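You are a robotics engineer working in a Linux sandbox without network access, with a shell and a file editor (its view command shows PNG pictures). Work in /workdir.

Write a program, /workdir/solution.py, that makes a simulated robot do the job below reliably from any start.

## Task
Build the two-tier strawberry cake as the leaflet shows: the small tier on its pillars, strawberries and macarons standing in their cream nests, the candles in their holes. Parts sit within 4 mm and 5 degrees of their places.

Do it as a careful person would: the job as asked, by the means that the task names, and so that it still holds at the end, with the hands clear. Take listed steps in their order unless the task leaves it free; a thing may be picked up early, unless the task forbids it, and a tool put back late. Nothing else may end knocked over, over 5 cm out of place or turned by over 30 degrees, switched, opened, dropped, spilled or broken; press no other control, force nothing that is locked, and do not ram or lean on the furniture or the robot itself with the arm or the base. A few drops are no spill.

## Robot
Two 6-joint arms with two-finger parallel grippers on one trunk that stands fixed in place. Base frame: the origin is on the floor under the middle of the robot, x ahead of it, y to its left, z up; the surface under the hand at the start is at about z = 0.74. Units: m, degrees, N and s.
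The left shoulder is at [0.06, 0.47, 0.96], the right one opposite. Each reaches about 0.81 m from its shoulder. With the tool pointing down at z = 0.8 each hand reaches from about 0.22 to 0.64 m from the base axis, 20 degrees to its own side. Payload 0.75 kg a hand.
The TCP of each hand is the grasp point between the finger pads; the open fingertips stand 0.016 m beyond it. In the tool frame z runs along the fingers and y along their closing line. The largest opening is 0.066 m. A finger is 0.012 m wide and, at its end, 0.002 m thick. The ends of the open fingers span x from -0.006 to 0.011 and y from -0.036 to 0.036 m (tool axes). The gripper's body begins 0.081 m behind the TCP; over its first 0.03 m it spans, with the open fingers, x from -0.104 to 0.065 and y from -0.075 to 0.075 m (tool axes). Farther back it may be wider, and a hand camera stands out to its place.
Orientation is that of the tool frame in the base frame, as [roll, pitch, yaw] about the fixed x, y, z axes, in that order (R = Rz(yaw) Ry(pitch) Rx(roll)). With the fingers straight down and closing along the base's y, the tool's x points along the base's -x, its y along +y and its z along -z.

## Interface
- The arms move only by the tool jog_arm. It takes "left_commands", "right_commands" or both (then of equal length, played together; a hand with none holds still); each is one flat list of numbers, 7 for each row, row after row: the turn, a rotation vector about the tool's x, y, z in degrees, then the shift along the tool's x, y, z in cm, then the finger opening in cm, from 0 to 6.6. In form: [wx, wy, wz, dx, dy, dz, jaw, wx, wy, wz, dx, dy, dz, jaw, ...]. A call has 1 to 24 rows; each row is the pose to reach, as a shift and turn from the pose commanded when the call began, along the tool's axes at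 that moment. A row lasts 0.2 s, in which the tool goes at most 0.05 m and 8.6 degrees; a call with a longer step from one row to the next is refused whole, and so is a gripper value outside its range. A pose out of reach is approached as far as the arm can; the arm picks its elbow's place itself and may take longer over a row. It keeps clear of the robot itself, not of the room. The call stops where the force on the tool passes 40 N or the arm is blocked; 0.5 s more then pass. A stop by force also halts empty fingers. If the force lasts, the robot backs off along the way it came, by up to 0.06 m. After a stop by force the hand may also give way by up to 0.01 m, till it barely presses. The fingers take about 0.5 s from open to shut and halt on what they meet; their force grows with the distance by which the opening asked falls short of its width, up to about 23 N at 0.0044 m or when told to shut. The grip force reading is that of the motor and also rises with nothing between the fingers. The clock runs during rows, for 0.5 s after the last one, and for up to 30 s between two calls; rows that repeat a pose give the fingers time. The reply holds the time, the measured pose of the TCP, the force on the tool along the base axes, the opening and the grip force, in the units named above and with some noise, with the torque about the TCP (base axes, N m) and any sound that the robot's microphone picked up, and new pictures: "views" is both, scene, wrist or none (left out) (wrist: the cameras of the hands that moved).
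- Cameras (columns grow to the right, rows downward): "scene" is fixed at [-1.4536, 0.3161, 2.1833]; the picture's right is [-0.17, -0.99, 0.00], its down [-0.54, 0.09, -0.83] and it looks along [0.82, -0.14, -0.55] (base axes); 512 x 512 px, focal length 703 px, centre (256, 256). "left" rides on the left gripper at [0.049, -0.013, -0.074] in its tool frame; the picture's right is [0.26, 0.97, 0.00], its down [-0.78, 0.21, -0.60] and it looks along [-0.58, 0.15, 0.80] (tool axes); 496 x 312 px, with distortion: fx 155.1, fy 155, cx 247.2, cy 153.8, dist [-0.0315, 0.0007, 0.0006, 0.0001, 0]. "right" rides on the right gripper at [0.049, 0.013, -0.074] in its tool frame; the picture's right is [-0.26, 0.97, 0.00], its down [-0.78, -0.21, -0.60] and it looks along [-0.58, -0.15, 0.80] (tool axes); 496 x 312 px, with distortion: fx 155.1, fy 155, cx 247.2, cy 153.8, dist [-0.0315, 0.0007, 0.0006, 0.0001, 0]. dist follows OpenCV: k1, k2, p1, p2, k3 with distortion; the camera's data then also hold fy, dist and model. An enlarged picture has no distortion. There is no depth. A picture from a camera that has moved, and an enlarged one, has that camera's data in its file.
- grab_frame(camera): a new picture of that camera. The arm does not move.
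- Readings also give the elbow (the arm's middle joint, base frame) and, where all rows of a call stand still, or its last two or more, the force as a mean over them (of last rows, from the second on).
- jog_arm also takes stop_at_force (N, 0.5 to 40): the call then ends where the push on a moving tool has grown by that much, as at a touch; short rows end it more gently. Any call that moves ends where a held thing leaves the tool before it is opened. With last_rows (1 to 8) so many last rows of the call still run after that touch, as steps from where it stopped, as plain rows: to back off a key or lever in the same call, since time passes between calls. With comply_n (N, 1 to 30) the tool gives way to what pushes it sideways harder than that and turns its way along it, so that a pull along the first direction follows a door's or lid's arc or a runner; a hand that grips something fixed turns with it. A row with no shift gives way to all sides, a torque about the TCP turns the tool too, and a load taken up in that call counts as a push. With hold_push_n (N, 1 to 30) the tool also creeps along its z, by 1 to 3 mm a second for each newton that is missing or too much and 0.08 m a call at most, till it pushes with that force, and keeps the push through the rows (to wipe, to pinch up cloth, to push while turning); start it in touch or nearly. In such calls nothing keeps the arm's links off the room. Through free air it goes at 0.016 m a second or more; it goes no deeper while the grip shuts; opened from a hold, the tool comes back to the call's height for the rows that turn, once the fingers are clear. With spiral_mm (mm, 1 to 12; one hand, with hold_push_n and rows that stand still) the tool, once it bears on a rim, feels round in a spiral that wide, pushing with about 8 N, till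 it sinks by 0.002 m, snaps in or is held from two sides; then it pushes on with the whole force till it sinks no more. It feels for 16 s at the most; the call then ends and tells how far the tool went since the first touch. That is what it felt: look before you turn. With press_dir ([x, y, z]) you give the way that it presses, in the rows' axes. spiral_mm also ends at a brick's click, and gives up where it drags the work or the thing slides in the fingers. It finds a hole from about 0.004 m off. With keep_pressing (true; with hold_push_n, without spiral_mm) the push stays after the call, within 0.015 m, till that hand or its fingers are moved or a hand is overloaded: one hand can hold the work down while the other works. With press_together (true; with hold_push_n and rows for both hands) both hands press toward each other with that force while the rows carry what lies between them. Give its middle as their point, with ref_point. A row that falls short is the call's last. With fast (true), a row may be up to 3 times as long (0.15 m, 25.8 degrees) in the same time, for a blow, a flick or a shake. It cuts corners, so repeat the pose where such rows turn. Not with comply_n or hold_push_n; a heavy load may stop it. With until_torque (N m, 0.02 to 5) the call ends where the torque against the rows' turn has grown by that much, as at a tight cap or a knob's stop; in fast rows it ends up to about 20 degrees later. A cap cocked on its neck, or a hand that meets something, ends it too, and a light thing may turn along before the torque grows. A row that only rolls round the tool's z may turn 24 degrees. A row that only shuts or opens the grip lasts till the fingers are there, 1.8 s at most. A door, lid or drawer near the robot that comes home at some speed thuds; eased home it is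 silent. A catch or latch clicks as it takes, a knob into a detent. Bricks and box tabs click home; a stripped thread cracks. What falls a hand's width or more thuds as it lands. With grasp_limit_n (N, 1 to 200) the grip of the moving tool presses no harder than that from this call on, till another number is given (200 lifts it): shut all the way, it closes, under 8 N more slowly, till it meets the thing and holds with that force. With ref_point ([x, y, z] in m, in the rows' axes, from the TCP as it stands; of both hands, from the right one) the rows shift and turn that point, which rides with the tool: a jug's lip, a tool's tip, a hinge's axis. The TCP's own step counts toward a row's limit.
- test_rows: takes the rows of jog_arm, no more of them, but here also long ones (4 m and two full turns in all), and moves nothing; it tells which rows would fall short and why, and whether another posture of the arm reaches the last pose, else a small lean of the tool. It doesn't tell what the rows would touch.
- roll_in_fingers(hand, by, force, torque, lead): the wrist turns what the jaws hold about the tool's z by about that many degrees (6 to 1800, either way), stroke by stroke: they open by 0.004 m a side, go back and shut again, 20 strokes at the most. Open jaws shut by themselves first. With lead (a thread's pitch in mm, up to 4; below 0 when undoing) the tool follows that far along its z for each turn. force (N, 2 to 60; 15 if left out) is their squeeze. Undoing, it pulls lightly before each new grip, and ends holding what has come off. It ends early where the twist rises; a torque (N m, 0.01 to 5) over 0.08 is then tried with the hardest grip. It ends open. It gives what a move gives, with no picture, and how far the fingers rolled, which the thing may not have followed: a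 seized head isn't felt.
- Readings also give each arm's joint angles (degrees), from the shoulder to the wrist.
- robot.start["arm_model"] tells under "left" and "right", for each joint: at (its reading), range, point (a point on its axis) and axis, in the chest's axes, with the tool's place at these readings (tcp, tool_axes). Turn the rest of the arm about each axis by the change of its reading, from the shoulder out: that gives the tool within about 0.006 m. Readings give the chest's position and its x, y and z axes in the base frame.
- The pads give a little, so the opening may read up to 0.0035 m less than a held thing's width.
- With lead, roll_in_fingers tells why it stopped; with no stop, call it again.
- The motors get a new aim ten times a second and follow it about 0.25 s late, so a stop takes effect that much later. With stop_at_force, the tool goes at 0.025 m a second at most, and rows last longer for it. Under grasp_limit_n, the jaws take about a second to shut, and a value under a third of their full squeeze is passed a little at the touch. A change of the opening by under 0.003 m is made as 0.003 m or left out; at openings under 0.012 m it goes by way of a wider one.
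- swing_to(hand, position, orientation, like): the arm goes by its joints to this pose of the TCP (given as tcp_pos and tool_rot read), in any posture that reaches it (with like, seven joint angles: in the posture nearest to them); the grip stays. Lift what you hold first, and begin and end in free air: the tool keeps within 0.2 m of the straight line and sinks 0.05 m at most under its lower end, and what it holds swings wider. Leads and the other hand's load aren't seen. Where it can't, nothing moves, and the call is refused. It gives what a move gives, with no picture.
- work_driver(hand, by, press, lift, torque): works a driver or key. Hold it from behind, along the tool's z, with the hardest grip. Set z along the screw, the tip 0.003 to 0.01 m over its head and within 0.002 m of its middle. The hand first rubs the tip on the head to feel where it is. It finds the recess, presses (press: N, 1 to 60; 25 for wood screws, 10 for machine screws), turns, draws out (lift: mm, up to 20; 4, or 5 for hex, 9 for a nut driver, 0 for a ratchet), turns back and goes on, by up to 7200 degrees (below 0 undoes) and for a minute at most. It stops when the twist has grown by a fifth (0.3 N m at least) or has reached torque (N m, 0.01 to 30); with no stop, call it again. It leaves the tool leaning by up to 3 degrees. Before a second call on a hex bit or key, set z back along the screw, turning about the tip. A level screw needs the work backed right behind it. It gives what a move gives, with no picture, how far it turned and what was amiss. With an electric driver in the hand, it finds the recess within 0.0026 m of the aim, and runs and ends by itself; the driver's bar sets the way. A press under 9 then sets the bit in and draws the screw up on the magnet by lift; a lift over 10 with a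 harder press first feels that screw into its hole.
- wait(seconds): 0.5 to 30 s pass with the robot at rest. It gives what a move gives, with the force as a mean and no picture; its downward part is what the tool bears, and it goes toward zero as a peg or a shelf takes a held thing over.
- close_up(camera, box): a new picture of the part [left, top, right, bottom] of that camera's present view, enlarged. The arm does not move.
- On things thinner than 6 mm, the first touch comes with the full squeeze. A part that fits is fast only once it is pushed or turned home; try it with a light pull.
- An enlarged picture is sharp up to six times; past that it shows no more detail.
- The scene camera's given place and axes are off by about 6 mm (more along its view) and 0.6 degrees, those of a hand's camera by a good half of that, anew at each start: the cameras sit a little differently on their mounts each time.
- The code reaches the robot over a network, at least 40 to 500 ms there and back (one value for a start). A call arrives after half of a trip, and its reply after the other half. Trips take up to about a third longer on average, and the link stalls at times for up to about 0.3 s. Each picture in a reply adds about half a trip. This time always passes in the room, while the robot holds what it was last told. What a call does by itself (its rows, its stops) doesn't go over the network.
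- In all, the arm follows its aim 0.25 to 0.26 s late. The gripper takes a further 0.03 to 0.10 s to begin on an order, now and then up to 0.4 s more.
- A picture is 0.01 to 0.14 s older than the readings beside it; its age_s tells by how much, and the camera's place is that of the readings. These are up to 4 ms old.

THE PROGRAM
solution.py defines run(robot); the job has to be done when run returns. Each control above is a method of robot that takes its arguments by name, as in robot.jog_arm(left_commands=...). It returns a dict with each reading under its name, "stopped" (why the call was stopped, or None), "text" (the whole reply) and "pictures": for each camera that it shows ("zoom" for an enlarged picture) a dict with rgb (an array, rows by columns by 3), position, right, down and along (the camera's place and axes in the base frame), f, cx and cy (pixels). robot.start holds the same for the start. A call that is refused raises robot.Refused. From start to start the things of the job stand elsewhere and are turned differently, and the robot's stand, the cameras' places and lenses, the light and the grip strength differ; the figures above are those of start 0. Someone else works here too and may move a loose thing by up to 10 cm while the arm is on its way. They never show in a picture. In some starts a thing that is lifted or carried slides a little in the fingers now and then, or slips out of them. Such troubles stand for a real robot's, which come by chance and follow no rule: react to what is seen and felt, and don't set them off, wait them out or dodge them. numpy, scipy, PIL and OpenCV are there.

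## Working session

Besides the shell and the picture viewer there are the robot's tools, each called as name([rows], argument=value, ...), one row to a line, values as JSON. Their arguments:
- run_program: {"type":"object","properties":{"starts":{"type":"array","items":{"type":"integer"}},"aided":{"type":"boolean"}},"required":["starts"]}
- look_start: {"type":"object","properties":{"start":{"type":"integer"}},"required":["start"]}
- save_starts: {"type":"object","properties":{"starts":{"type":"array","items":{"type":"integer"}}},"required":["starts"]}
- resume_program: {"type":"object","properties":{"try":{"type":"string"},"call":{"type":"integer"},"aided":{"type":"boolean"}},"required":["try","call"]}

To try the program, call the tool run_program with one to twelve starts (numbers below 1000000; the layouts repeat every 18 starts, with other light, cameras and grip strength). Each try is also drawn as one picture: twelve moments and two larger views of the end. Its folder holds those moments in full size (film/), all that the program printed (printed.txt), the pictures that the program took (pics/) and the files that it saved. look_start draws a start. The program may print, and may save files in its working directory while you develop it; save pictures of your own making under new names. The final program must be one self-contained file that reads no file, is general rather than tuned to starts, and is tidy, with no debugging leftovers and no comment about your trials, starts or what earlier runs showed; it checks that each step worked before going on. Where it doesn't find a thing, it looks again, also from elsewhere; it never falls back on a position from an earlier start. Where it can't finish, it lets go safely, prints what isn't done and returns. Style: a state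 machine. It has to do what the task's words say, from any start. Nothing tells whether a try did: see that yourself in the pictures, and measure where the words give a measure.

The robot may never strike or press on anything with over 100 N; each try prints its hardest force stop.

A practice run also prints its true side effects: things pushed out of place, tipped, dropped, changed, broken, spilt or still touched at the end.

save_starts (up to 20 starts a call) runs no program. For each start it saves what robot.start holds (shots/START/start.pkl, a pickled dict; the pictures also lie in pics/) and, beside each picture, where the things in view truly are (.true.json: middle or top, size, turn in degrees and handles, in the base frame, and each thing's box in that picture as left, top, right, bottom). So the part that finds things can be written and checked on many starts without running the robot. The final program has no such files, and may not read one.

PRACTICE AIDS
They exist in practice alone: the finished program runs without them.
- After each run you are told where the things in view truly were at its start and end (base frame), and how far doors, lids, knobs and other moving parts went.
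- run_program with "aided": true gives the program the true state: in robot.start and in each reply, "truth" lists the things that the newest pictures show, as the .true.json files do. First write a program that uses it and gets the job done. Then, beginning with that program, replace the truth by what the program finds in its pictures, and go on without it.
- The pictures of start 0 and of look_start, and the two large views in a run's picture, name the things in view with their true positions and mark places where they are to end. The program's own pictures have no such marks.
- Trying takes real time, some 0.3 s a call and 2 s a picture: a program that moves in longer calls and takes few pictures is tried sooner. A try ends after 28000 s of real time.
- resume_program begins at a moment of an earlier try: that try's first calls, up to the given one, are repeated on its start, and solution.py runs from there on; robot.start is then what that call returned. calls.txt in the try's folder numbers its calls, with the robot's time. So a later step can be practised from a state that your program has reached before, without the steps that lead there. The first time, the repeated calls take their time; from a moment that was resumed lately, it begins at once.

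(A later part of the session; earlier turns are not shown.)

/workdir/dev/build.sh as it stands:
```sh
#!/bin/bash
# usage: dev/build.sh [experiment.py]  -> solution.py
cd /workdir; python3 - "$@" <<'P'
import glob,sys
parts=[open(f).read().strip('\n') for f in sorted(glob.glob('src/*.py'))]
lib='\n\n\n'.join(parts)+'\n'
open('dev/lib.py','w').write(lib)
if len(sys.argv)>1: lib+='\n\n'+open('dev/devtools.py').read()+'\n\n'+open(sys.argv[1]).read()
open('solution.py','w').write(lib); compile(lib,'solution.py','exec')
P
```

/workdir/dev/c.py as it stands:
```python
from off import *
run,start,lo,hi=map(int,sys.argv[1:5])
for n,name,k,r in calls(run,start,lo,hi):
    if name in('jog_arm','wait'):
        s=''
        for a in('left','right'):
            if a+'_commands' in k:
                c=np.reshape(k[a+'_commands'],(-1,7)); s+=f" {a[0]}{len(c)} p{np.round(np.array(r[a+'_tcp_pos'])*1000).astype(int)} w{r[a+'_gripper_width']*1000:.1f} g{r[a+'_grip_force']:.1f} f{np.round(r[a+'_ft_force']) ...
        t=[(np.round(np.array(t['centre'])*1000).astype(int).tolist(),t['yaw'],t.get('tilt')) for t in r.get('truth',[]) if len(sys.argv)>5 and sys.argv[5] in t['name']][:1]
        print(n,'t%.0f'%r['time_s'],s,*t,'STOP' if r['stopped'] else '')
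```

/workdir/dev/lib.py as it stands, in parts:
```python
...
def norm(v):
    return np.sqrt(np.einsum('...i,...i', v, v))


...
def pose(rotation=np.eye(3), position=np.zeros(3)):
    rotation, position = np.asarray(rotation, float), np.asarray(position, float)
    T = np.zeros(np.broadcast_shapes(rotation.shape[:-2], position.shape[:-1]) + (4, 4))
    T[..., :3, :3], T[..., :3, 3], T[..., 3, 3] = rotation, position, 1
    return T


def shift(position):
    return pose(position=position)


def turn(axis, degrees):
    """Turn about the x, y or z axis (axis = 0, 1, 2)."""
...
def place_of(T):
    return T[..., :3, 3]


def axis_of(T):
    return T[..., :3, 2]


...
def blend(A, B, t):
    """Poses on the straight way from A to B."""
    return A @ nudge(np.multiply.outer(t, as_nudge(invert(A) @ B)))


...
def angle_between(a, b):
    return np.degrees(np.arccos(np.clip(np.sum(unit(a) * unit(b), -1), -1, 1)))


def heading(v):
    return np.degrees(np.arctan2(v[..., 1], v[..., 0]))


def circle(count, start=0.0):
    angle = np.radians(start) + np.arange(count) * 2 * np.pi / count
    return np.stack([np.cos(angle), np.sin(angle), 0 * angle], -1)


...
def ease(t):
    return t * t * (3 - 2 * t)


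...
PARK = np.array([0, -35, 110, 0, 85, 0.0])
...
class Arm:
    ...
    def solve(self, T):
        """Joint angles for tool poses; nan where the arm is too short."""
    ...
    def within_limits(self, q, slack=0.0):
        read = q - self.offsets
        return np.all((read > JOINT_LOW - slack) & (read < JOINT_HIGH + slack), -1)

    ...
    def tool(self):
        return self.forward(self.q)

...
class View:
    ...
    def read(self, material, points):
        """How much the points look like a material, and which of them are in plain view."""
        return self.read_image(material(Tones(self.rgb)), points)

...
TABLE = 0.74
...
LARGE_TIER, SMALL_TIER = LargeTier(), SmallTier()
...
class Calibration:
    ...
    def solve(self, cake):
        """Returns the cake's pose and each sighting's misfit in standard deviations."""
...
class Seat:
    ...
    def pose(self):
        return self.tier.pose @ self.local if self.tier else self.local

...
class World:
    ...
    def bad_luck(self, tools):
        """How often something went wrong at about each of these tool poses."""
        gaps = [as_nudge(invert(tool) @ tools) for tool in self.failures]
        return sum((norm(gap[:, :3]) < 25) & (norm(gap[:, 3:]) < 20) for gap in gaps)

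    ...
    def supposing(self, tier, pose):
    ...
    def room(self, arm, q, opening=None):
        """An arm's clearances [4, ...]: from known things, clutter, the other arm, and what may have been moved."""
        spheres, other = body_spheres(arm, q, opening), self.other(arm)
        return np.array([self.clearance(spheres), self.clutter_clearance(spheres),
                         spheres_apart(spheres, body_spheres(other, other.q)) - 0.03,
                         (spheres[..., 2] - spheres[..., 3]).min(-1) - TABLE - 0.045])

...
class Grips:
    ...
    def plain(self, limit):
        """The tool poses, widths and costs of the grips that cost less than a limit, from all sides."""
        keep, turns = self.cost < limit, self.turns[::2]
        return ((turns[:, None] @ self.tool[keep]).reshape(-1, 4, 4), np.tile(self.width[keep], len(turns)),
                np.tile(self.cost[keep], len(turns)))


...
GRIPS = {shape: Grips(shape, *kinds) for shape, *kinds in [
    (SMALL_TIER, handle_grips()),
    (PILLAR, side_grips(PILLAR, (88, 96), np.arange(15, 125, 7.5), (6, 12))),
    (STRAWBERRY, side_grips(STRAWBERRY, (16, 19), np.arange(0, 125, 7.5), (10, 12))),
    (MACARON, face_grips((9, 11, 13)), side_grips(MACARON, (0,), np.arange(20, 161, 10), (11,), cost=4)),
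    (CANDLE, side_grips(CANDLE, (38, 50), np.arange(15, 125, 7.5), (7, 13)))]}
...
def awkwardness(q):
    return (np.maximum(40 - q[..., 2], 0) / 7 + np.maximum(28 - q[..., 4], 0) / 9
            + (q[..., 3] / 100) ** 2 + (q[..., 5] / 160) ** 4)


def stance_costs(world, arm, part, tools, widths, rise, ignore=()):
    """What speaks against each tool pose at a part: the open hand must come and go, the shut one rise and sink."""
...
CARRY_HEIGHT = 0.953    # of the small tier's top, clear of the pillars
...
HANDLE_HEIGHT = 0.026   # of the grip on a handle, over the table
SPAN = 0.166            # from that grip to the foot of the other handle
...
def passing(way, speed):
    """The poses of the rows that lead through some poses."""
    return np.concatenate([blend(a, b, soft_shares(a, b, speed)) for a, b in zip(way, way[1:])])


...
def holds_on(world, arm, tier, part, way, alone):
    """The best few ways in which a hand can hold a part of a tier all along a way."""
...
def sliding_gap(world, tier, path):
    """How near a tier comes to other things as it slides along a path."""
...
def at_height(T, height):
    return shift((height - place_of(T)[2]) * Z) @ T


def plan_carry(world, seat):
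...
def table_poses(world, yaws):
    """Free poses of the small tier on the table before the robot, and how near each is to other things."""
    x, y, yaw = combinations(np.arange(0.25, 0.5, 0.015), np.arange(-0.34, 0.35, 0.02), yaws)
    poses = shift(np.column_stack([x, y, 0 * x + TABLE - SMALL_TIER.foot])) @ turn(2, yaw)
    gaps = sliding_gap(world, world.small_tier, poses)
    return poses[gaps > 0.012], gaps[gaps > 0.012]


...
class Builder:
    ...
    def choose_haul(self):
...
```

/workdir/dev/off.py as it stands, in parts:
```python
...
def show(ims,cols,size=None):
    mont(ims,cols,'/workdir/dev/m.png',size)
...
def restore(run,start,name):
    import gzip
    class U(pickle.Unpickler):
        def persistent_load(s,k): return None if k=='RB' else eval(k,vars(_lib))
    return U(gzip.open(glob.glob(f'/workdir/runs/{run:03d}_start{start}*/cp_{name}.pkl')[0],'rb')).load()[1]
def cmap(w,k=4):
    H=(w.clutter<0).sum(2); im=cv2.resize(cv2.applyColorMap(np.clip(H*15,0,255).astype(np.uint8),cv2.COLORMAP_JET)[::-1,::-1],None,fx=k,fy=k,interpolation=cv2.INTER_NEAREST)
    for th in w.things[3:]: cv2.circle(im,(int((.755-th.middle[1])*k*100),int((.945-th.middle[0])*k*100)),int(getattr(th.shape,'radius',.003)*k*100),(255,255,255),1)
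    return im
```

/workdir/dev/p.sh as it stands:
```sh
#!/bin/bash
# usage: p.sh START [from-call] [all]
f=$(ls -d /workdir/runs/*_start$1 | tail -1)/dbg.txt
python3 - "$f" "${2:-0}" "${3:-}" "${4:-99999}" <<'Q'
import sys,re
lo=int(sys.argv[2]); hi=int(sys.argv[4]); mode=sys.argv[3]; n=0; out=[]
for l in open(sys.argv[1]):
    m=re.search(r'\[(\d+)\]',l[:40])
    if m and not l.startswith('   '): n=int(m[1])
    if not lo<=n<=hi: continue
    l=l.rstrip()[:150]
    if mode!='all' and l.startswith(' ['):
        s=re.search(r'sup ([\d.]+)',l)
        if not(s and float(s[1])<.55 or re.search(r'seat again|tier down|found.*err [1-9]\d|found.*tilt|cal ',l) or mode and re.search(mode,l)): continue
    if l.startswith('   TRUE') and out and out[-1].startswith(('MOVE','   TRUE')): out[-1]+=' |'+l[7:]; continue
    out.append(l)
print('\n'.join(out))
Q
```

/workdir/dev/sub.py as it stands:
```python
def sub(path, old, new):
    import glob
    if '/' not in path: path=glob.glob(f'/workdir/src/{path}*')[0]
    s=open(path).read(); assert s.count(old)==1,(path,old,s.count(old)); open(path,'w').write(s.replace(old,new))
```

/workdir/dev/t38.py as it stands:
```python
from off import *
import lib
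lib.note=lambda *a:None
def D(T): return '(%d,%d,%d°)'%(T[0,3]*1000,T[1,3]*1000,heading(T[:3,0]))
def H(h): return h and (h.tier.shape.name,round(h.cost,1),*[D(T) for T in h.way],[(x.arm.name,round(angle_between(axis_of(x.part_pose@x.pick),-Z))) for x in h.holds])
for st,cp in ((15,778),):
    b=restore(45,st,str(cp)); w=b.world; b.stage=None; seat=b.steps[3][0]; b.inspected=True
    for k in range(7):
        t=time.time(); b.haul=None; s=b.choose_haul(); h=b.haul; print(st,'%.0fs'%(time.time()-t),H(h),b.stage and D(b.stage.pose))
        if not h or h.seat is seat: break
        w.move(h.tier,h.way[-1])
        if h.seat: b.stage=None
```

```bash
cd /workdir; cat src/20_arm.py
```

```text
# ---------------------------------------------------------------------------
# The arms: kinematics, and motion that makes up for sag and joint friction
# ---------------------------------------------------------------------------

UPPER_ARM = np.array([0.0595, 0, 0.3])
FOREARM = 0.3
WRIST_TO_TCP = 0.1998
JOINT_LOW = np.array([-120, -70, 25, -165, 9, -167.0])
JOINT_HIGH = np.array([120, 66, 160, 165, 120, 167.0])
PARK = np.array([0, -35, 110, 0, 85, 0.0])
OPEN = 0.066
SAG = np.array([0, 0.18, 0.22, 1.1, 0.6, 0])             # degrees per N m of weight
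FRICTION = np.array([0.28, 0.66, 0.3, 0.1, 0.1, 0.1])   # half the dead band, degrees
RUN_UP = np.array([0.6, 1.1, 0.6, 0.4, 0.6, 0.4])       # a detour long enough to free every joint


class Arm:
    """One arm. Poses and joints are true ones: the readings plus calibrated offsets."""

    def __init__(self, robot, name):
        self.robot, self.name = robot, name
        self.side = 1 if name == 'left' else -1
        self.shoulder = np.array([0.06, 0.47 * self.side, 0.96])
        self.offsets = np.zeros(6)
        self.load = 0.0                         # kg that hang at the TCP
        self.held = self.grip = None            # the thing in the fingers and its pose in the tool frame
        self.take(robot.start)
        self.stated_mount = invert(self.read_pose) @ camera_pose(robot.start['pictures'][name])
        self.mount = self.stated_mount
        self.lens = robot.start['pictures'][name]
        self.white = np.full(3, 190.0)          # how this camera sees white
        self.jaw = self.width
        self.bias = np.zeros(6)                 # what the model of the sag misses
        self.forget_aim()

    # Kinematics

    def links(self, q):
        """The frames of the six joints and of the tool."""
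        q, s = np.asarray(q, float), self.side
        steps = [shift(self.shoulder) @ turn(2, -s * q[..., 0]), turn(1, q[..., 1]),
                 shift(UPPER_ARM) @ turn(1, q[..., 2]), shift(FOREARM * Z) @ turn(2, -s * q[..., 3]),
                 turn(1, q[..., 4]), turn(2, -s * q[..., 5]), shift(WRIST_TO_TCP * Z)]
        frames = steps[:1]
        for step in steps[1:]:
            frames.append(frames[-1] @ step)
        return frames

    def forward(self, q):
        return self.links(q)[-1]

    def solve(self, T):
        """Joint angles for tool poses; nan where the arm is too short."""
        s, upper = self.side, norm(UPPER_ARM)
        wrist = place_of(T) - WRIST_TO_TCP * axis_of(T) - self.shoulder
        cosine = (norm(wrist) ** 2 - upper ** 2 - FOREARM ** 2) / (2 * upper * FOREARM)
        bend = np.arccos(np.where(np.abs(cosine) <= 1, cosine, np.nan))
        kink = np.arctan2(UPPER_ARM[0], UPPER_ARM[2])
        lean = (np.arctan2(norm(wrist[..., :2]), wrist[..., 2]) - kink
                - np.arctan2(FOREARM * np.sin(bend), upper + FOREARM * np.cos(bend)))
        M = invert(turn(2, heading(wrist)) @ turn(1, np.degrees(lean + bend + kink))) @ T
        return np.degrees(np.stack([
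            -s * np.arctan2(wrist[..., 1], wrist[..., 0]), lean, bend + kink,
            -s * np.arctan2(M[..., 1, 2], M[..., 0, 2]), np.arccos(np.clip(M[..., 2, 2], -1, 1)),
            -s * np.arctan2(M[..., 2, 1], -M[..., 2, 0])], -1))

    def within_limits(self, q, slack=0.0):
        read = q - self.offsets
        return np.all((read > JOINT_LOW - slack) & (read < JOINT_HIGH + slack), -1)

    def weight_torques(self, q):
        frames = self.links(q)
        masses = [(1, 0.8, 0.65 * UPPER_ARM), (2, 0.32, 0.105 * Z), (3, 0.41, -0.06 * Z), (4, 0.12, 0.045 * Z),
                  (5, 0.55, [-0.01, 0, 0.11]), (6, self.load, 0 * Z)]
        torques = np.zeros(np.shape(q))
        for j in range(1, 6):
            axis = frames[j][..., :3, 1] if j in (1, 2, 4) else -self.side * axis_of(frames[j])
            for link, mass, at in masses:
                if link >= j:
                    lever = place_of(frames[link] @ shift(at)) - place_of(frames[j])
                    torques[..., j] += np.sum(np.cross(lever, -9.81 * mass * Z) * axis, -1)
        return torques

    @property
    def q(self):
        return self.read_q + self.offsets

    @property
    def tool(self):
        return self.forward(self.q)

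    # Talking to the robot

    def take(self, reply):
        """Keep a reply's readings. The joint angles come rounded; the tool's place refines them."""
        turned = Rotation.from_euler('xyz', reply[self.name + '_tool_rot'], degrees=True)
        self.read_pose = pose(turned.as_matrix(), reply[self.name + '_tcp_pos'])
        self.width = reply[self.name + '_gripper_width']
        self.read_q = np.delete(np.array(reply[self.name + '_joint angles'], float), 2)
        self.refine(self.read_pose, turn_weight=1)

    def refine(self, tool, turn_weight):
        weights = np.repeat([1.0, turn_weight], 3)
        here = invert(self.forward(self.read_q))
        slopes = as_nudge(here @ self.forward(self.read_q + 0.01 * np.eye(6))).T / 0.01 * weights[:, None]
        miss = as_nudge(here @ tool) * weights
        self.read_q = self.read_q + np.linalg.solve(slopes.T @ slopes + np.eye(6), slopes.T @ miss)

    def lead(self, read_q):
        """How far the aims must lead the joints to hold them there without the help of friction."""
        return self.bias - SAG * self.weight_torques(read_q)

    def resting_aim(self):
        """The aim with which the arm neither pushes nor pulls."""
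        return self.read_q + self.lead(self.read_q)

    def forget_aim(self):
        """The robot has set its own aim (at the start or at a stop): take it to be where the arm is."""
        self.aim = self.resting_aim()
        self.aim_known = False
        self.sense = np.zeros(6)                # which way each joint was last pulled against its friction

    def renew_aim(self):
        """In free air: give the robot an absolute aim, since rows only count from the last one."""
        aim = self.resting_aim()
        T = self.forward(aim)
        angles = Rotation.from_matrix(T[:3, :3]).as_euler('xyz', degrees=True)
        try:
            self.take(self.robot.swing_to(hand=self.name, position=place_of(T).tolist(),
                                          orientation=angles.tolist(), like=np.insert(aim, 2, 0).tolist()))
        except self.robot.Refused:
            return
        self.aim, self.aim_known = aim, True

    def aims_along(self, path):
        """Aims for a path of true joint angles; they lead each joint by its friction band while it moves."""
        path = np.vstack([path, path[-1]]) - self.offsets
        speed = np.diff(path[:-1], axis=0)
        direction = np.clip(30 * speed / np.maximum(np.abs(speed).max(0), 1e-9), -1, 1)
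        direction = np.vstack([direction[:1] / 2, direction, direction[-1:]]) * (np.abs(speed).sum(0) > 0.12)
        self.sense = direction[-1]
        return path + self.lead(path) + FRICTION * direction

    def joints_along(self, tools):
        path = self.solve(tools)
        if not self.within_limits(path, slack=3.5).all() or np.abs(np.diff(path, axis=0)).max() > 25:
            raise Trouble(f'the {self.name} arm cannot follow that line')
        return path

    def follow(self, path, **options):
        follow({self: path}, **options)

    def swing(self, goal):
        """Move straight in joint space."""
        way = self.forward(np.linspace(self.q, goal, 21))
        steps = as_nudge(invert(way[:-1]) @ way[1:])
        rows = max(norm(steps[:, :3]).max() * 20 / 45, norm(steps[:, 3:]).max() * 20 / 11,
                   np.abs(goal - self.q).max() / 11)
        self.follow(self.q + np.outer(ease(np.linspace(0, 1, int(rows) + 5)), goal - self.q), learn=0.1, fast=True)

    def glide(self, goal, speed=0.04):
        """Move the tool along a straight line."""
        self.follow(self.joints_along(blend(self.tool, goal, soft_shares(self.tool, goal, speed))))

    def miss(self, goal, point=np.zeros(3)):
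        return (apply(goal, [point]) - apply(self.tool, [point]))[0]

    def is_primed(self, onward):
        """Whether the joints would take the tool straight on, with none of them left behind by its friction."""
        step = self.solve(shift(0.02 * onward) @ self.tool) - self.q
        lag = np.clip(step, -FRICTION * (1 + self.sense), FRICTION * (1 - self.sense))
        return norm(self.miss(self.forward(self.q + lag))) < 1.2 * MM

    def settle(self, goal, onward=-Z, point=np.zeros(3), within=0.7 * MM):
        """Come to a pose again and again, every joint the way it will go on, till a point of the tool is in line."""
        q = self.solve(goal)
        ahead = self.solve(shift(10 * MM * onward) @ goal) - q
        run_up = np.where(ahead > 0, -RUN_UP, RUN_UP)
        run_up -= ahead * max(place_of(self.forward(q + run_up) - goal) @ onward, 0) / (10 * MM)
        for learn in (0.8, 0.6, 0.5, 0.4, 0.3, 0.3):
            if norm(np.cross(self.miss(goal, point), onward)) < within and self.is_primed(onward):
                return
            self.follow(np.vstack([np.linspace(self.q, q + run_up, 4),
                                   q + np.outer(np.linspace(1, 0, 9)[1:] ** 1.6, run_up)]), learn=learn)
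            within += 0.05 * MM

    def advance(self, step):
        """Shift the aim and nothing else; returns how far the tool fell short of that step."""
        before = self.tool
        shares = ease(np.linspace(0, 1, int(np.sqrt(3 * norm(step) / MM)) + 2))
        path = self.solve(shift(np.outer(np.append(shares[1:], 1), step)) @ before) - self.q
        if not self.within_limits(path + self.q, slack=4).all():
            raise Trouble(f'the {self.name} arm is at the end of its reach')
        sag = self.lead(self.read_q + path) - self.lead(self.read_q)
        send({self: self.aim + path + sag})
        return norm(step) - (place_of(self.tool) - place_of(before)) @ unit(step)

    def set_jaw(self, opening, force=None):
        self.jaw = opening
        send({self: [self.aim] * 3}, **({} if force is None else {'grasp_limit_n': force}))

    def look(self, box=(0, 0, 496, 312)):
        """An enlarged picture, with the true pose of the camera."""
        picture = self.robot.close_up(camera=self.name, box=[int(b) for b in box])['pictures']['zoom']
        self.refine(camera_pose(picture) @ invert(self.stated_mount), turn_weight=10)
        return View(picture, self)

    def look_at(self, target, radius):
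        """A picture that just holds a ball of that radius."""
        camera, lens = self.tool @ self.mount, self.lens
        seen = apply(invert(camera) @ frame_along(target - place_of(camera), target), radius * circle(12))
        flat = seen[:, :2] / np.maximum(seen[:, 2:], 0.02)
        flat /= 1 - lens.get('dist', [0])[0] * np.sum(flat ** 2, 1, keepdims=True)
        pixels, frame = flat * lens['f'] + [lens['cx'], lens['cy']], np.array(lens['rgb'].shape[1::-1])
        size = frame * np.clip((np.ptp(pixels, axis=0) / frame).max(), 1 / 6, 1)
        corner = np.clip((pixels.min(0) + pixels.max(0) - size) / 2, 0, frame - size)
        return self.look([*corner, *(corner + size)])


def soft_shares(start, goal, speed):
    """How far along a straight move each row is, with a soft start and end."""
    step = as_nudge(invert(start) @ goal)
    rows = max(norm(step[:3]) * MM / speed / 0.2, norm(step[3:]) / 3, np.sqrt(3 * norm(step[:3])))
    return ease(np.linspace(0, 1, int(rows) + 3))


def send(aims, **options):
    """Play each arm's joint aims as rows, together; raises Trouble where the robot ends the call early."""
    arms, aims = list(aims), list(np.stack(list(aims.values()), 1))
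    robot, aim = arms[0].robot, np.array([arm.aim for arm in arms])

    def tools(joints):
        return np.array([arm.forward(q) for arm, q in zip(arms, joints)])

    while aims:
        rows, begin = [], tools(aim)
        while aims and len(rows) < 24:
            steps = as_nudge(invert(tools(aim)) @ tools(aims[0]))
            size = max(norm(steps[:, :3]).max() / 47, norm(steps[:, 3:]).max() / 8.2) / (3 if options.get('fast') else 1)
            aim = aims.pop(0) if size <= 1 else aim + (aims[0] - aim) / np.ceil(size + 0.1)
            row = as_nudge(invert(begin) @ tools(aim))
            rows.append(np.column_stack([row[:, 3:], row[:, :3] / 10, [min(arm.jaw * 100, 6.6) for arm in arms]]))
        commands = {arm.name + '_commands': own.ravel().tolist() for arm, own in zip(arms, np.swapaxes(rows, 0, 1))}
        try:
            reply = robot.jog_arm(**commands, **options)
            fault = reply['stopped'] or ('out of reach' in reply['text'] and 'out of reach')
        except robot.Refused as refusal:
            reply, fault = None, f'refused ({refusal})'
        for arm, own in zip(arms, aim):
            arm.aim = own
            if reply:
                arm.take(reply)
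            if fault:
                arm.forget_aim()
        if fault:
            raise Trouble(f'a move ended early: {fault}')


def follow(paths, learn=0.25, **options):
    """Move arms through true joint angles, beginning at the present ones. The last miss refines their models."""
    send({arm: arm.aims_along(path) for arm, path in paths.items()}, **options)
    for arm, path in paths.items():
        arm.bias += learn * (np.abs(arm.sense) > 0.3) * np.clip(path[-1] - arm.q, -0.8, 0.8)


def camera_pose(picture):
    u, _, v = np.linalg.svd(np.stack([picture['right'], picture['down'], picture['along']], 1))
    return pose(u @ v, picture['position'])
```

```bash
cd /workdir; cat > dev/e1.py <<'E'
MOST_TROUBLES=10
def RESUME(rb):
    b=restore('/workdir/runs/045_start6/cp_802.pkl'); b.stage=None; return b
STOP=lambda b: b.world.small_tier.seat and not b.doubts
E
dev/build.sh dev/e1.py
```

```text
(no output)
```

resume_program(try="045_start6", call=802, aided=true)

```text
start 6: the program ran to its end; ended at 2242 s after 316 calls; force stops 0; side effects: none; picture: runs/047_start6/film.png
truly, at the start (base frame, m): large cake tier middle [0.434, -0.007, 0.781], turned -93.0 degrees; small cake tier middle [0.43, -0.303, 0.774], turned -157.0 degrees; cake pillar middle [0.624, -0.229, 0.798], turned -91.0 degrees; cake pillar middle [0.624, -0.281, 0.798], turned -91.0 degrees; cake pillar middle [0.623, -0.333, 0.798], turned -91.0 degrees; cake pillar middle [0.623, -0.385, 0.798], turned -91.0 degrees; birthday candle middle [0.573, -0.215, 0.788], turned -91.0 degrees; birthday candle middle [0.572, -0.261, 0.788], turned -91.0 degrees; birthday candle middle [0.572, -0.307, 0.788], turned -91.0 degrees; birthday candle middle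 [0.571, -0.353, 0.788], turned -91.0 degrees; birthday candle middle [0.571, -0.399, 0.788], turned -91.0 degrees; hulled strawberry middle [0.324, 0.399, 0.759], turned -176.0 degrees; hulled strawberry middle [0.392, 0.136, 0.754], turned 165.0 degrees; hulled strawberry middle [0.625, 0.417, 0.759], turned -60.0 degrees; hulled strawberry middle [0.533, 0.409, 0.759], turned 120.0 degrees; hulled strawberry middle [0.649, 0.272, 0.759], turned 12.0 degrees
truly, at the end (base frame, m): large cake tier middle [0.434, -0.007, 0.781], turned -93.0 degrees; small cake tier middle [0.435, -0.007, 0.892], turned -93.0 degrees; cake pillar middle [0.406, 0.025, 0.818], turned -57.0 degrees; cake pillar middle [0.403, -0.035, 0.818], turned -40.0 degrees; birthday candle middle [0.572, -0.307, 0.788], turned -91.0 degrees; birthday candle middle [0.571, -0.353, 0.788], turned -91.0 degrees; birthday candle middle [0.571, -0.399, 0.788], turned -91.0 degrees; hulled strawberry middle [0.377, 0.058, 0.835], turned 145.0 degrees; hulled strawberry middle [0.392, 0.136, 0.754], turned 165.0 degrees; hulled strawberry middle [0.37, -0.063, 0.835], turned -77.0 degrees; hulled strawberry middle [0.497, 0.05, 0.835], turned 18.0 degrees; hulled strawberry middle [0.49, -0.07, 0.835], turned -46.0 degrees; pistachio macaron middle [0.522, -0.012, 0.834], turned -93.0 degrees; pistachio macaron middle [0.347, -0.001, 0.834], turned 154.0 degrees; pistachio macaron middle [0.44, 0.081, 0.834], turned 176.0 degrees; pistachio macaron middle [0.428, -0.094, 0.834], turned -3.0 degrees
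carry_tier: a move ended early: stopped in row 19 (right hand): the held thing left the tool; the commanded pose is now the measured one
return_tier: there is no place to lay the small tier down
return_tier: there is no place to lay the small tier down
return_tier: there is no place to lay the small tier down
```

```bash
cd /workdir; dev/p.sh 6 800 all | head -70
```

```text
><lambda> [802] t1515
>choose_haul [802] t1515
HAUL [802] t1515 small tier c3.9 (357,-226,-62°) (357,-226,-62°) (446,-6,-93°) (446,-6,-93°) seat [('left', 30), ('right', 37)]
 [808] near sup 0.72 [106] [76] [ 2.6  1.8 -1.8  1.4  0.4  0.7]
 [810] near sup 0.98 [135] [132] [ 1.3 -0.4 -0.2 -0.2 -0.  -0.2]
 [814] take [0.4 0.1 0.4]
 [815] width 0.0257 0.028
 [817] take [-0.1  1.1  0.6]
 [818] width 0.025 0.028
   !! 819 jog_arm stopped in row 19 (right hand): the held thing left the tool; the commanded pose is now the measured one []
TROUBLE [819] carry_tier a move ended early: stopped in row 19 (right hand): the held thing left the tool; the commanded pose is now the measured one 
>recover [819] t1562
>return_tier [819] t1562
TROUBLE [821] return_tier there is no place to lay the small tier down ['return_tier', 'lay_down', 'hang_over_table']
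>recover [821] t1566
>return_tier [821] t1566
TROUBLE [821] return_tier there is no place to lay the small tier down ['return_tier', 'lay_down', 'hang_over_table']
>recover [821] t1566
>return_tier [821] t1566
TROUBLE [821] return_tier there is no place to lay the small tier down ['return_tier', 'lay_down', 'hang_over_table']
>recover [821] t1566
>locate [824] t1585
 [830] cake sup 0.76 [167] [127] [-0.2  0.1 -1.3  0.1 -0.  -0.2]
 [834] small sup 0.05 [171 172] [ 3 15] [-2.  -4.2  1.5  0.2  0.  -2.1]
 [840] small sup 0.05 [171 173 173 173 179] [ 4 16 12  7  6] [ 0.1 -2.7  1.4  0.3  0.5 -0.1]
 [846] small sup 0.87 [172 173 173 180 173 173] [166 136 164 163 127 151] [-0.1 -0.   0.4  0.   0.1  0. ]
>choose_haul [846] t1625
>inspect [846] t1625
 [851] anchor left sup 0.88 [89] [78] [ 0.2 -0.5 -0.3 -0.  -0.1  0.4]
 [854] anchor left sup 0.75 [158] [119] [ 0.3  0.1 -0.5  0.2 -0.5  0.4]
 [858] anchor right sup 0.77 [105] [81] [-0.6  0.4  0.4  0.2 -0.1 -0. ]
 [861] anchor right sup 0.79 [161] [127] [ 1.   0.4 -0.4 -0.2 -0.1  0.1]
 [861] seat sup 0.85 [58 61 52 52] [52 54 47 37] [ 0.5  0.2  1.1  1.3  3.7 -6.4]
 [864] anchor right sup 0.70 [138] [96] [ 0.2  0.3 -0.4 -0.2 -0.1  0. ]
 [867] anchor right sup 0.64 [118] [75] [-0.6 -1.1 -0.4 -0.2 -0.1 -0.1]
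 [871] anchor right sup 0.64 [78] [50] [ 1.1 -0.2  0.5  0.2  0.  -0.4]
 [871] seat again sup 0.98 [57 49 53] [57 48 51] [ 0.4 -0.2  0.9  2.2 -0.  -0.7]
 [871] seat sup 0.88 [51 56 55] [35 56 52] [ 2.  -0.9  0.4 -2.6  1.7 12.1]
 [875] anchor right sup 0.76 [74] [56] [ 0.4 -0.8  0.8 -0.2  0.3 -0.2]
 [880] anchor right sup 0.74 [78] [58] [-0.  -0.1 -0.4 -0.3  0.1  0. ]
 [884] anchor right sup 0.77 [92] [71] [-0.2 -0.7 -0.6 -0.1 -0.2 -0. ]
 [884] seat again sup 0.93 [51 54 56] [46 51 53] [-0.6 -0.7  0.8 -1.7 -0.7  0.7]
 [884] seat sup 0.96 [49 50 37] [48 50 32] [-0.9  0.4  1.2  0.4 -0.5 -1.8]
 [884] seat sup 0.92 [58 51 49 38] [57 47 39 37] [ 0.9  0.1  0.8 -1.   3.9 -0. ]
 [884] seat sup 0.86 [72 56 58 68] [65 43 52 58] [-0.2  0.6  0.7  0.1  0.3  1.5]
 [884] seat sup 0.87 [70 56 45 70] [61 52 29 68] [ 0.3  1.   0.5  0.7 -0.1 -1.6]
 [884] seat sup 0.90 [49 73 54 54] [45 73 49 40] [0.6 1.7 1.4 2.2 0.1 0.7]
 [884] seat sup 0.84 [66 52 46 57] [51 50 36 49] [-0.5  0.  -0.  -0.6  0.2  0.9]
 [884] seat sup 0.84 [22 40 36] [ 8 38 36] [-1.5  0.1 -0.8  2.8  2.  -0.3]
 [884] seat sup 0.94 [48 49 48 50] [45 47 45 47] [-1.1 -0.3  0.9  4.6 -2.  -2.5]
 [884] seat sup 0.81 [48 39 35 24] [39 38 29 12] [-1.9  0.9  1.1  0.2 -7.1 -0.5]
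 [884] seat sup 0.90 [48 48 48 48] [41 47 45 40] [-1.2  0.5  0.8 -3.6 -1.9  3.4]
>choose_haul [884] t1688
HAUL [884] t1688 small tier c5.2 (319,-163,-63°) (329,-181,-63°) (340,-199,-63°)  [('right', 45)]
 [887] near sup 0.84 [147] [124] [ 0.8 -1.6 -0.1 -0.   0.1 -0.1]
 [890] take [ 0.2  2.9 -1.8]
 [896] take [0.2 2.4 0.6]
 [900] take [-0.4  1.5 -0.2]
 [901] width 0.0257 0.028
>locate [906] t1757
 [911] small sup 0.92 [172 178] [151 171] [-0.4  0.   2.5  0.  -0.   1.3]
>choose_haul [911] t1764
HAUL [911] t1764 small tier c5.2 (337,-197,-62°) (348,-187,-35°) (351,-190,-35°) (340,-199,-63°)  [('right', 38)]
 [914] near sup 0.97 [134] [130] [-0.9 -0.7 -0.5 -0.3 -0.  -0.1]
 [917] take [0.2 0.5 0.1]
 [918] width 0.0261 0.028
>locate [924] t1802
 [929] small sup 0.92 [169 174] [150 164] [-0.3  0.6  1.5 -0.1  0.1  0.5]
>choose_haul [929] t1809
HAUL [929] t1809 small tier c5.2 (338,-199,-62°) (339,-199,-63°) (340,-199,-63°)  [('right', 45)]
```

```bash
cd /workdir; dev/p.sh 6 929 | head -40; cd dev; python3 c.py 47 6 817 823 small
```

```text
>choose_haul [929] t1809
HAUL [929] t1809 small tier c5.2 (338,-199,-62°) (339,-199,-63°) (340,-199,-63°)  [('right', 45)]
>locate [940] t1838
>choose_haul [945] t1845
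HAUL [945] t1845 small tier c5.2 (338,-199,-63°) (340,-201,-63°) (340,-199,-63°)  [('right', 45)]
>locate [956] t1874
>choose_haul [961] t1881
HAUL [961] t1881 small tier c5.2 (338,-199,-63°) (340,-201,-63°) (340,-199,-63°)  [('right', 45)]
>locate [972] t1911
>choose_haul [977] t1918
HAUL [977] t1918 small tier c5.2 (338,-199,-62°) (339,-199,-63°) (340,-199,-63°)  [('right', 45)]
>locate [988] t1947
>choose_haul [993] t1954
HAUL [993] t1954 small tier c5.1 (340,-199,-62°) (340,-199,-63°) (340,-199,-63°)  [('right', 45)]
>locate [1004] t1984
>choose_haul [1009] t1991
HAUL [1009] t1991 small tier c5.2 (340,-198,-62°) (340,-199,-63°) (340,-199,-63°)  [('right', 45)]
>locate [1020] t2020
>choose_haul [1025] t2027
HAUL [1025] t2027 small tier c5.2 (340,-198,-62°) (340,-199,-63°) (340,-199,-63°)  [('right', 45)]
>locate [1036] t2056
>choose_haul [1041] t2063
HAUL [1041] t2063 small tier c5.2 (339,-198,-62°) (348,-190,-40°) (349,-192,-40°) (340,-199,-63°)  [('right', 45)]
>locate [1053] t2096
>choose_haul [1058] t2103
HAUL [1058] t2103 small tier c5.1 (339,-197,-62°) (339,-198,-63°) (340,-199,-63°)  [('right', 45)]
>locate [1070] t2137
>choose_haul [1075] t2144
HAUL [1075] t2144 small tier c4.9 (341,-199,-62°) (341,-199,-62°) (446,-6,-93°) (446,-6,-93°) seat [('left', 22), ('right', 38)]
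 [1100] tier down [0. 0. 0.] [ 0.  -0.1 13.3]
>locate [1104] t2220
 [1118] seat again sup 0.78 [167 147 162] [123 109 141] [ 0.2 -0.8  0.7  0.   0.5  0.1]
real 627 cpu 51 sim 2241.5 {'jog_arm': array([239. , 543.3]), 'close_up': array([75. , 32.7]), 'swing_to': array([2. , 1.6])}
817 t1555  r11 p[ 382 -301  769] w39.8 g0.0 f[2 0 2] ([348, -226, 774], -62.0, 0) 
818 t1557  r3 p[ 381 -300  768] w25.0 g2.3 f[ 2 -2  4] ([347, -226, 774], -63.0, 0) 
819 t1562  l24 p[ 317 -145  882] w23.8 g5.3 f[-5 15 -2] r24 p[ 381 -301  894] w0.0 g0.3 f[ 0 -1  0] ([334, -203, 819], -64.0, 50) STOP
821 t1566  r14 p[ 286 -474 1130] w0.0 g0.2 f[3 1 5] ([334, -203, 819], -64.0, 50) 
822 t1579  l2 p[ 317 -145  879] w23.8 g5.0 f[  4 -11   2] ([335, -206, 817], -64.0, 48) 
823 t1581  l5 p[ 317 -145  879] w36.7 g0.0 f[ 2 -3  0] ([309, -164, 774], -64.0, 0) 
```

View /workdir/runs/047_start6/film.png

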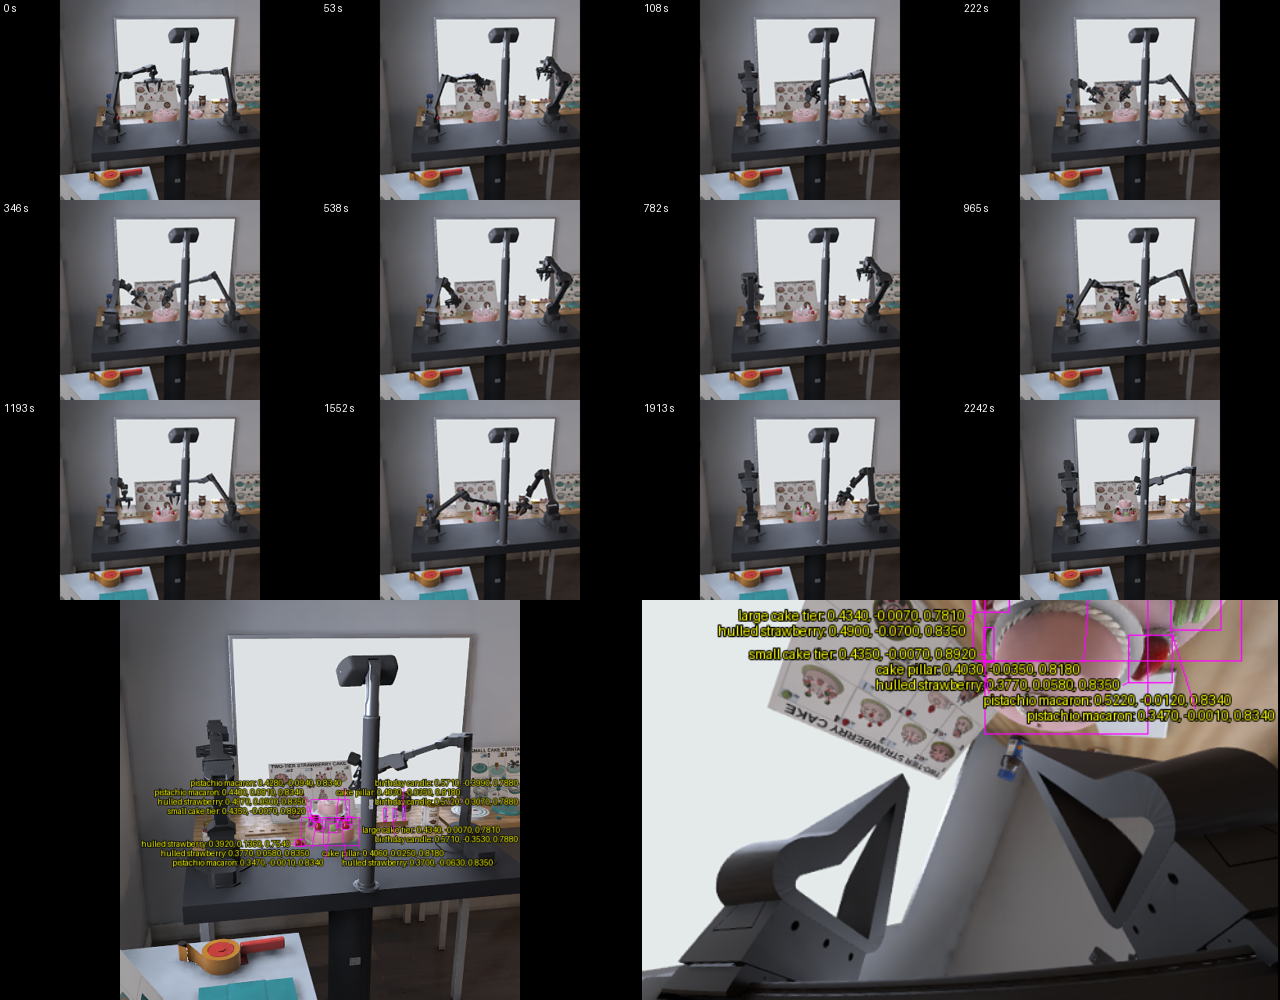

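```bash
cd /workdir/dev; cat > t41.py <<'E'
exec(open('t38.py').read().split('for st,cp')[0])
b=restore(47,6,'945'); w=b.world; seat=b.steps[3][0]; cake=w.cake; tier=w.small_tier
print(D(tier.pose),tier.pose[2,3],len(w.failures))
for name,T in (('now',tier.pose),('take',shift([.34,-.2,TABLE-SMALL_TIER.foot])@turn(2,heading(seat.pose[:3,0])+30))):
  with w.supposing(tier,T):
    way = [tier.pose, at_height(tier.pose, CARRY_HEIGHT), at_height(seat.pose, CARRY_HEIGHT), seat.pose]
    hs=[holds_on(w,arm,tier,tier,way,False) for arm in w.arms]
    print(name,D(T),T[2,3],[[(round(h.cost,1),round(angle_between(axis_of(h.part_pose@h.pick),-Z))) for h in x] for x in hs], H(plan_carry(w,seat)))
    for arm in w.arms:
        picks, widths, costs = GRIPS[SMALL_TIER].plain(np.inf)
        q = arm.solve(passing(way, 0.2)[:, None] @ picks); ok=arm.within_limits(q).all(0)
        print(arm.name,ok.sum(),stance_costs(w, arm, tier, way[0] @ picks[ok], widths[ok], 0).round(1), w.bad_luck(way[0]@picks[ok]))
E
timeout 500 python3 t41.py
```

```text
(338,-199,-63°) 0.8025946591239087 9
now (338,-199,-63°) 0.8025946591239087 [[], [(np.float64(0.8), 37), (np.float64(0.8), 45), (np.float64(0.9), 30), (np.float64(1.0), 22), (np.float64(1.2), 15), (np.float64(1.4), 7), (np.float64(1.7), 0), (np.float64(2.4), 7), (np.float64(2.4), 0), (np.float64(2.4), 15), (np.float64(2.6), 22)]] None
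left 4 [inf inf inf inf] [0 0 0 0]
right 20 [0.1 0.1 0.1 0.2 0.1 0.3 0.1 0.4 0.2 0.6 0.2 0.8 0.3 0.9 2.6 1.  inf 1.1 inf inf] [0 0 0 0 0 0 0 0 0 0 0 0 0 0 0 0 0 0 0 0]
take (340,-200,-63°) 0.8009999999999999 [[(np.float64(4.1), 22)], [(np.float64(0.8), 38), (np.float64(0.8), 45), (np.float64(0.9), 30), (np.float64(1.0), 22), (np.float64(1.2), 15), (np.float64(1.4), 7), (np.float64(1.7), 0), (np.float64(2.4), 7), (np.float64(2.4), 0), (np.float64(2.4), 15), (np.float64(2.6), 22), (np.float64(2.7), 30)]] ('small tier', np.float64(4.9), '(340,-200,-63°)', '(340,-200,-63°)', '(446,-6,-93°)', '(446,-6,-93°)', [('left', 22), ('right', 38)])
left 4 [3.9 inf inf inf] [0 0 0 0]
right 20 [0.1 0.1 0.1 0.2 0.1 0.3 0.1 0.4 0.2 0.6 0.2 0.8 0.3 0.9 5.7 1.  inf 1.2 inf inf] [0 0 0 0 0 0 0 0 0 0 0 0 0 0 0 0 0 0 0 0]
```

```bash
cd /workdir/dev; python3 - <<'E'
from sub import sub
sub('85','''    for start in poses[np.argsort(costs)[:60]]:
        with world.supposing(tier, start):
            carry = plan_carry(world, seat)
        if carry:
            yield carry
''','''    costs += 9 * ((norm(steps) < 0.012) & (angle_between(poses[:, :3, 0], tier.pose[:3, 0]) < 8))

    def carry_from(start):
        with world.supposing(tier, start):
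            return plan_carry(world, seat)

    for carry in filter(None, map(carry_from, poses[np.argsort(costs)[:60]])):
        carry.cost += sum(3 for miss in 0.005 * circle(3) if not carry_from(shift(miss) @ carry.way[0]))
        yield carry
''')
sub('85','''    leans = norm(offset[:2]) < 0.02 and offset[2] < 0.11
''','''    leans = norm(offset[:2]) < 0.03 and offset[2] < 0.13
''')
E
./build.sh; cat > t42.py <<'E'
exec(open('t38.py').read().split('for st,cp')[0])
b=restore(45,6,'802'); w=b.world; seat=b.steps[3][0]; tier=w.small_tier; b.stage=None
b.choose_haul(); h=b.haul; print(H(h))
arm=w.arms[0]; hold=h.holds[0]; tool=hold.pick; arm.width=arm.jaw=.026; arm.aim_known=True
w.arms[1].read_q=PARK-w.arms[1].offsets
for share in (0,.5,1):
    T=blend(h.way[1],h.way[2],np.array([share]))[0]; arm.read_q=arm.solve(T@tool)-arm.offsets
    first=np.pi/2; tilts = first - ease(np.linspace(0, 1, 20)) * max(first - 0.6, 0)
    inward = np.outer(1 - np.cos(tilts), -np.sign(tool[0, 3]) * X)
    arc = shift(SPAN * (inward + np.outer(np.sin(tilts), Z)) - HANDLE_HEIGHT * Z) @ tool
    tools=np.array([tool, arc[-1], arc[10], arc[0]])
    poses, gaps = table_poses(w, np.arange(0, 360, 15))
    gaps = np.minimum(gaps, sliding_gap(w, w.small_tier, poses @ shift(-0.04 * np.sign(tools[0, 0, 3]) * X)))
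    q = arm.solve(poses[:, None] @ tools)
    good = arm.within_limits(q).all(1) & (gaps > 0.012); print(share,len(poses),good.sum())
    poses, gaps, q = poses[good], gaps[good], q[good]
    costs = norm(q[:, -1] - arm.q) / 100 + awkwardness(q).max(1) / 2 + 30 * np.maximum(0.04 - gaps, 0)
    for k in np.argsort(costs)[:6]:
        way = passing([arm.tool, *(at_height(T, CARRY_HEIGHT + 0.1) for T in (arm.tool, poses[k] @ tools[-1]))], 0.06)
        print(D(poses[k]),round(gaps[k],3),w.room(arm, q[k])[:2].min(1)*1000, arm.within_limits(arm.solve(way), slack=3).mean(), arm.solve(way)[[0,len(way)//2,-1]][:,[2,4]].ravel())
E
timeout 500 python3 t42.py
```

```text
('small tier', np.float64(3.9), '(357,-226,-62°)', '(357,-226,-62°)', '(446,-6,-93°)', '(446,-6,-93°)', [('left', 30), ('right', 37)])
0 1996 0
0.5 1996 0
1 1996 0
```

```bash
cd /workdir/dev; cat >> t42.py <<'E'
poses, gaps = table_poses(w, np.arange(0, 360, 15))
g2=sliding_gap(w, w.small_tier, poses @ shift(-0.04 * np.sign(tools[0, 0, 3]) * X))
q = arm.solve(poses[:, None] @ tools); ok=arm.within_limits(q); print(ok.sum(0),ok.all(1).sum(),(g2>.012).sum(),place_of(tools)*1000)
print([D(p) for p in poses[ok.all(1)][::20]])
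show([cmap(w)],1)
E
timeout 500 python3 t42.py
```

```text
('small tier', np.float64(3.9), '(357,-226,-62°)', '(357,-226,-62°)', '(446,-6,-93°)', '(446,-6,-93°)', [('left', 30), ('right', 37)])
0 1996 0
0.5 1996 0
1 1996 0
[81 62 17 14] 13 1552 [[-79.65   0.   -31.77]
 [-50.66   0.    35.96]
 [  3.34   0.    85.99]
 [ 86.35   0.   108.23]]
['(295,140,59°)']
```

View /workdir/dev/m.png

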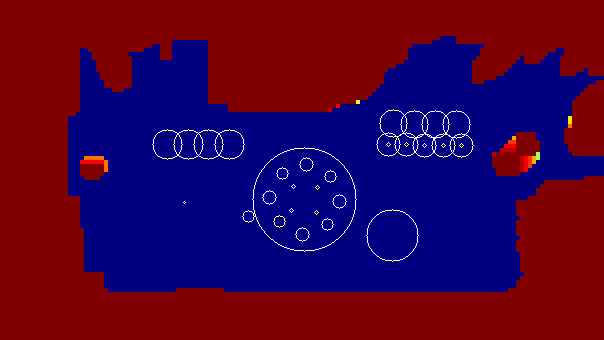

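```bash
cd /workdir/dev; python3 c.py 46 6 815 850 small | cut -c1-170 | head -40; grep -n "def carry_tier" -A14 ../runs/046_start6/solution.py | tail -16
```

```text
815 t1549  l3 p[ 318 -147  766] w25.7 g3.5 f[-4  9  2] ([348, -226, 774], -62.0, 0) 
816 t1552  r12 p[ 386 -309  795] w41.7 g0.0 f[2 0 3] ([348, -226, 774], -62.0, 0) 
817 t1555  r13 p[ 387 -309  794] w41.7 g0.0 f[2 0 2] ([348, -226, 774], -62.0, 0) 
818 t1558  r11 p[ 381 -300  767] w41.7 g0.1 f[-2 -1  4] ([348, -226, 774], -62.0, 0) 
819 t1561  r3 p[ 381 -300  767] w24.2 g4.3 f[-1 -1  4] ([347, -226, 774], -63.0, 0) 
822 t1564  l10 p[ 318 -146  774] w24.2 g4.0 f[ 1 -2 -6] r10 p[ 380 -298  781] w24.2 g3.7 f[ 6  2 -7] ([346, -224, 786], -63.0, 2) 
823 t1566  l10 p[ 318 -146  787] w24.2 g3.3 f[  5 -14  -7] r10 p[ 381 -299  796] w24.2 g3.6 f[ 6  2 -6] ([346, -224, 800], -63.0, 2) 
826 t1570  l10 p[ 317 -146  802] w24.2 g2.6 f[ 0 -2 -7] r10 p[ 379 -299  810] w24.2 g3.9 f[ 1  1 -6] ([345, -223, 814], -63.0, 3) 
827 t1572  l10 p[ 318 -146  816] w24.2 g3.1 f[ 0  0 -6] r10 p[ 380 -299  826] w24.2 g3.4 f[-1  0 -6] ([346, -223, 829], -63.0, 3) 
828 t1575  l10 p[ 318 -146  832] w24.2 g3.1 f[ 0 -1 -7] r10 p[ 380 -300  840] w24.2 g3.9 f[-1  1 -7] ([346, -224, 844], -63.0, 2) 
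829 t1578  l10 p[ 318 -146  847] w24.2 g2.8 f[ 0 -1 -7] r10 p[ 380 -300  854] w24.2 g3.6 f[-1  0 -6] ([346, -223, 859], -63.0, 3) 
832 t1581  l10 p[ 318 -145  860] w24.6 g3.4 f[-4 11 -1] r10 p[ 381 -301  871] w0.0 g4.2 f[ 0  0 -1] ([340, -213, 810], -64.0, 39) STOP
2466-    def leave_tier(self):
2467-        haul, self.haul = self.haul, None
2468-        self.doubts |= {haul.tier, self.world.cake} if haul.seat else {haul.tier}
2469-        leave_tier(self.world, haul)
--
2631:def carry_tier(haul, goal):
2632-    def tell(tag):
2633-        t=truth(RB.truth,'small'); dbg('  ',tag,RB.last['time_s'],[(mm(place_of(a.tool)),a.width,RB.last[a.name+'_grip_force']) for a in haul.tools],t and (mm(t[0]['centre']),t[0].get('tilt')))
2634-    for arm in haul.tools: arm.load = SMALL_TIER_MASS / 2
2635-    tell('start'); keep('views',RB.calls,[pack(a.look_at(place_of(a.tool),.04)) for a in haul.tools])
2636-    try:
2637-        for k in range(10):
2638-            haul.lead(shift(0.015*Z)@haul.aim); tell(k)
2639-            if k in (1,5): keep('views',RB.calls,[pack(a.look_at(place_of(a.tool),.04)) for a in haul.tools])
2640-    except Trouble as t: dbg(t); tell('lost')
2641-    raise SystemExit
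```

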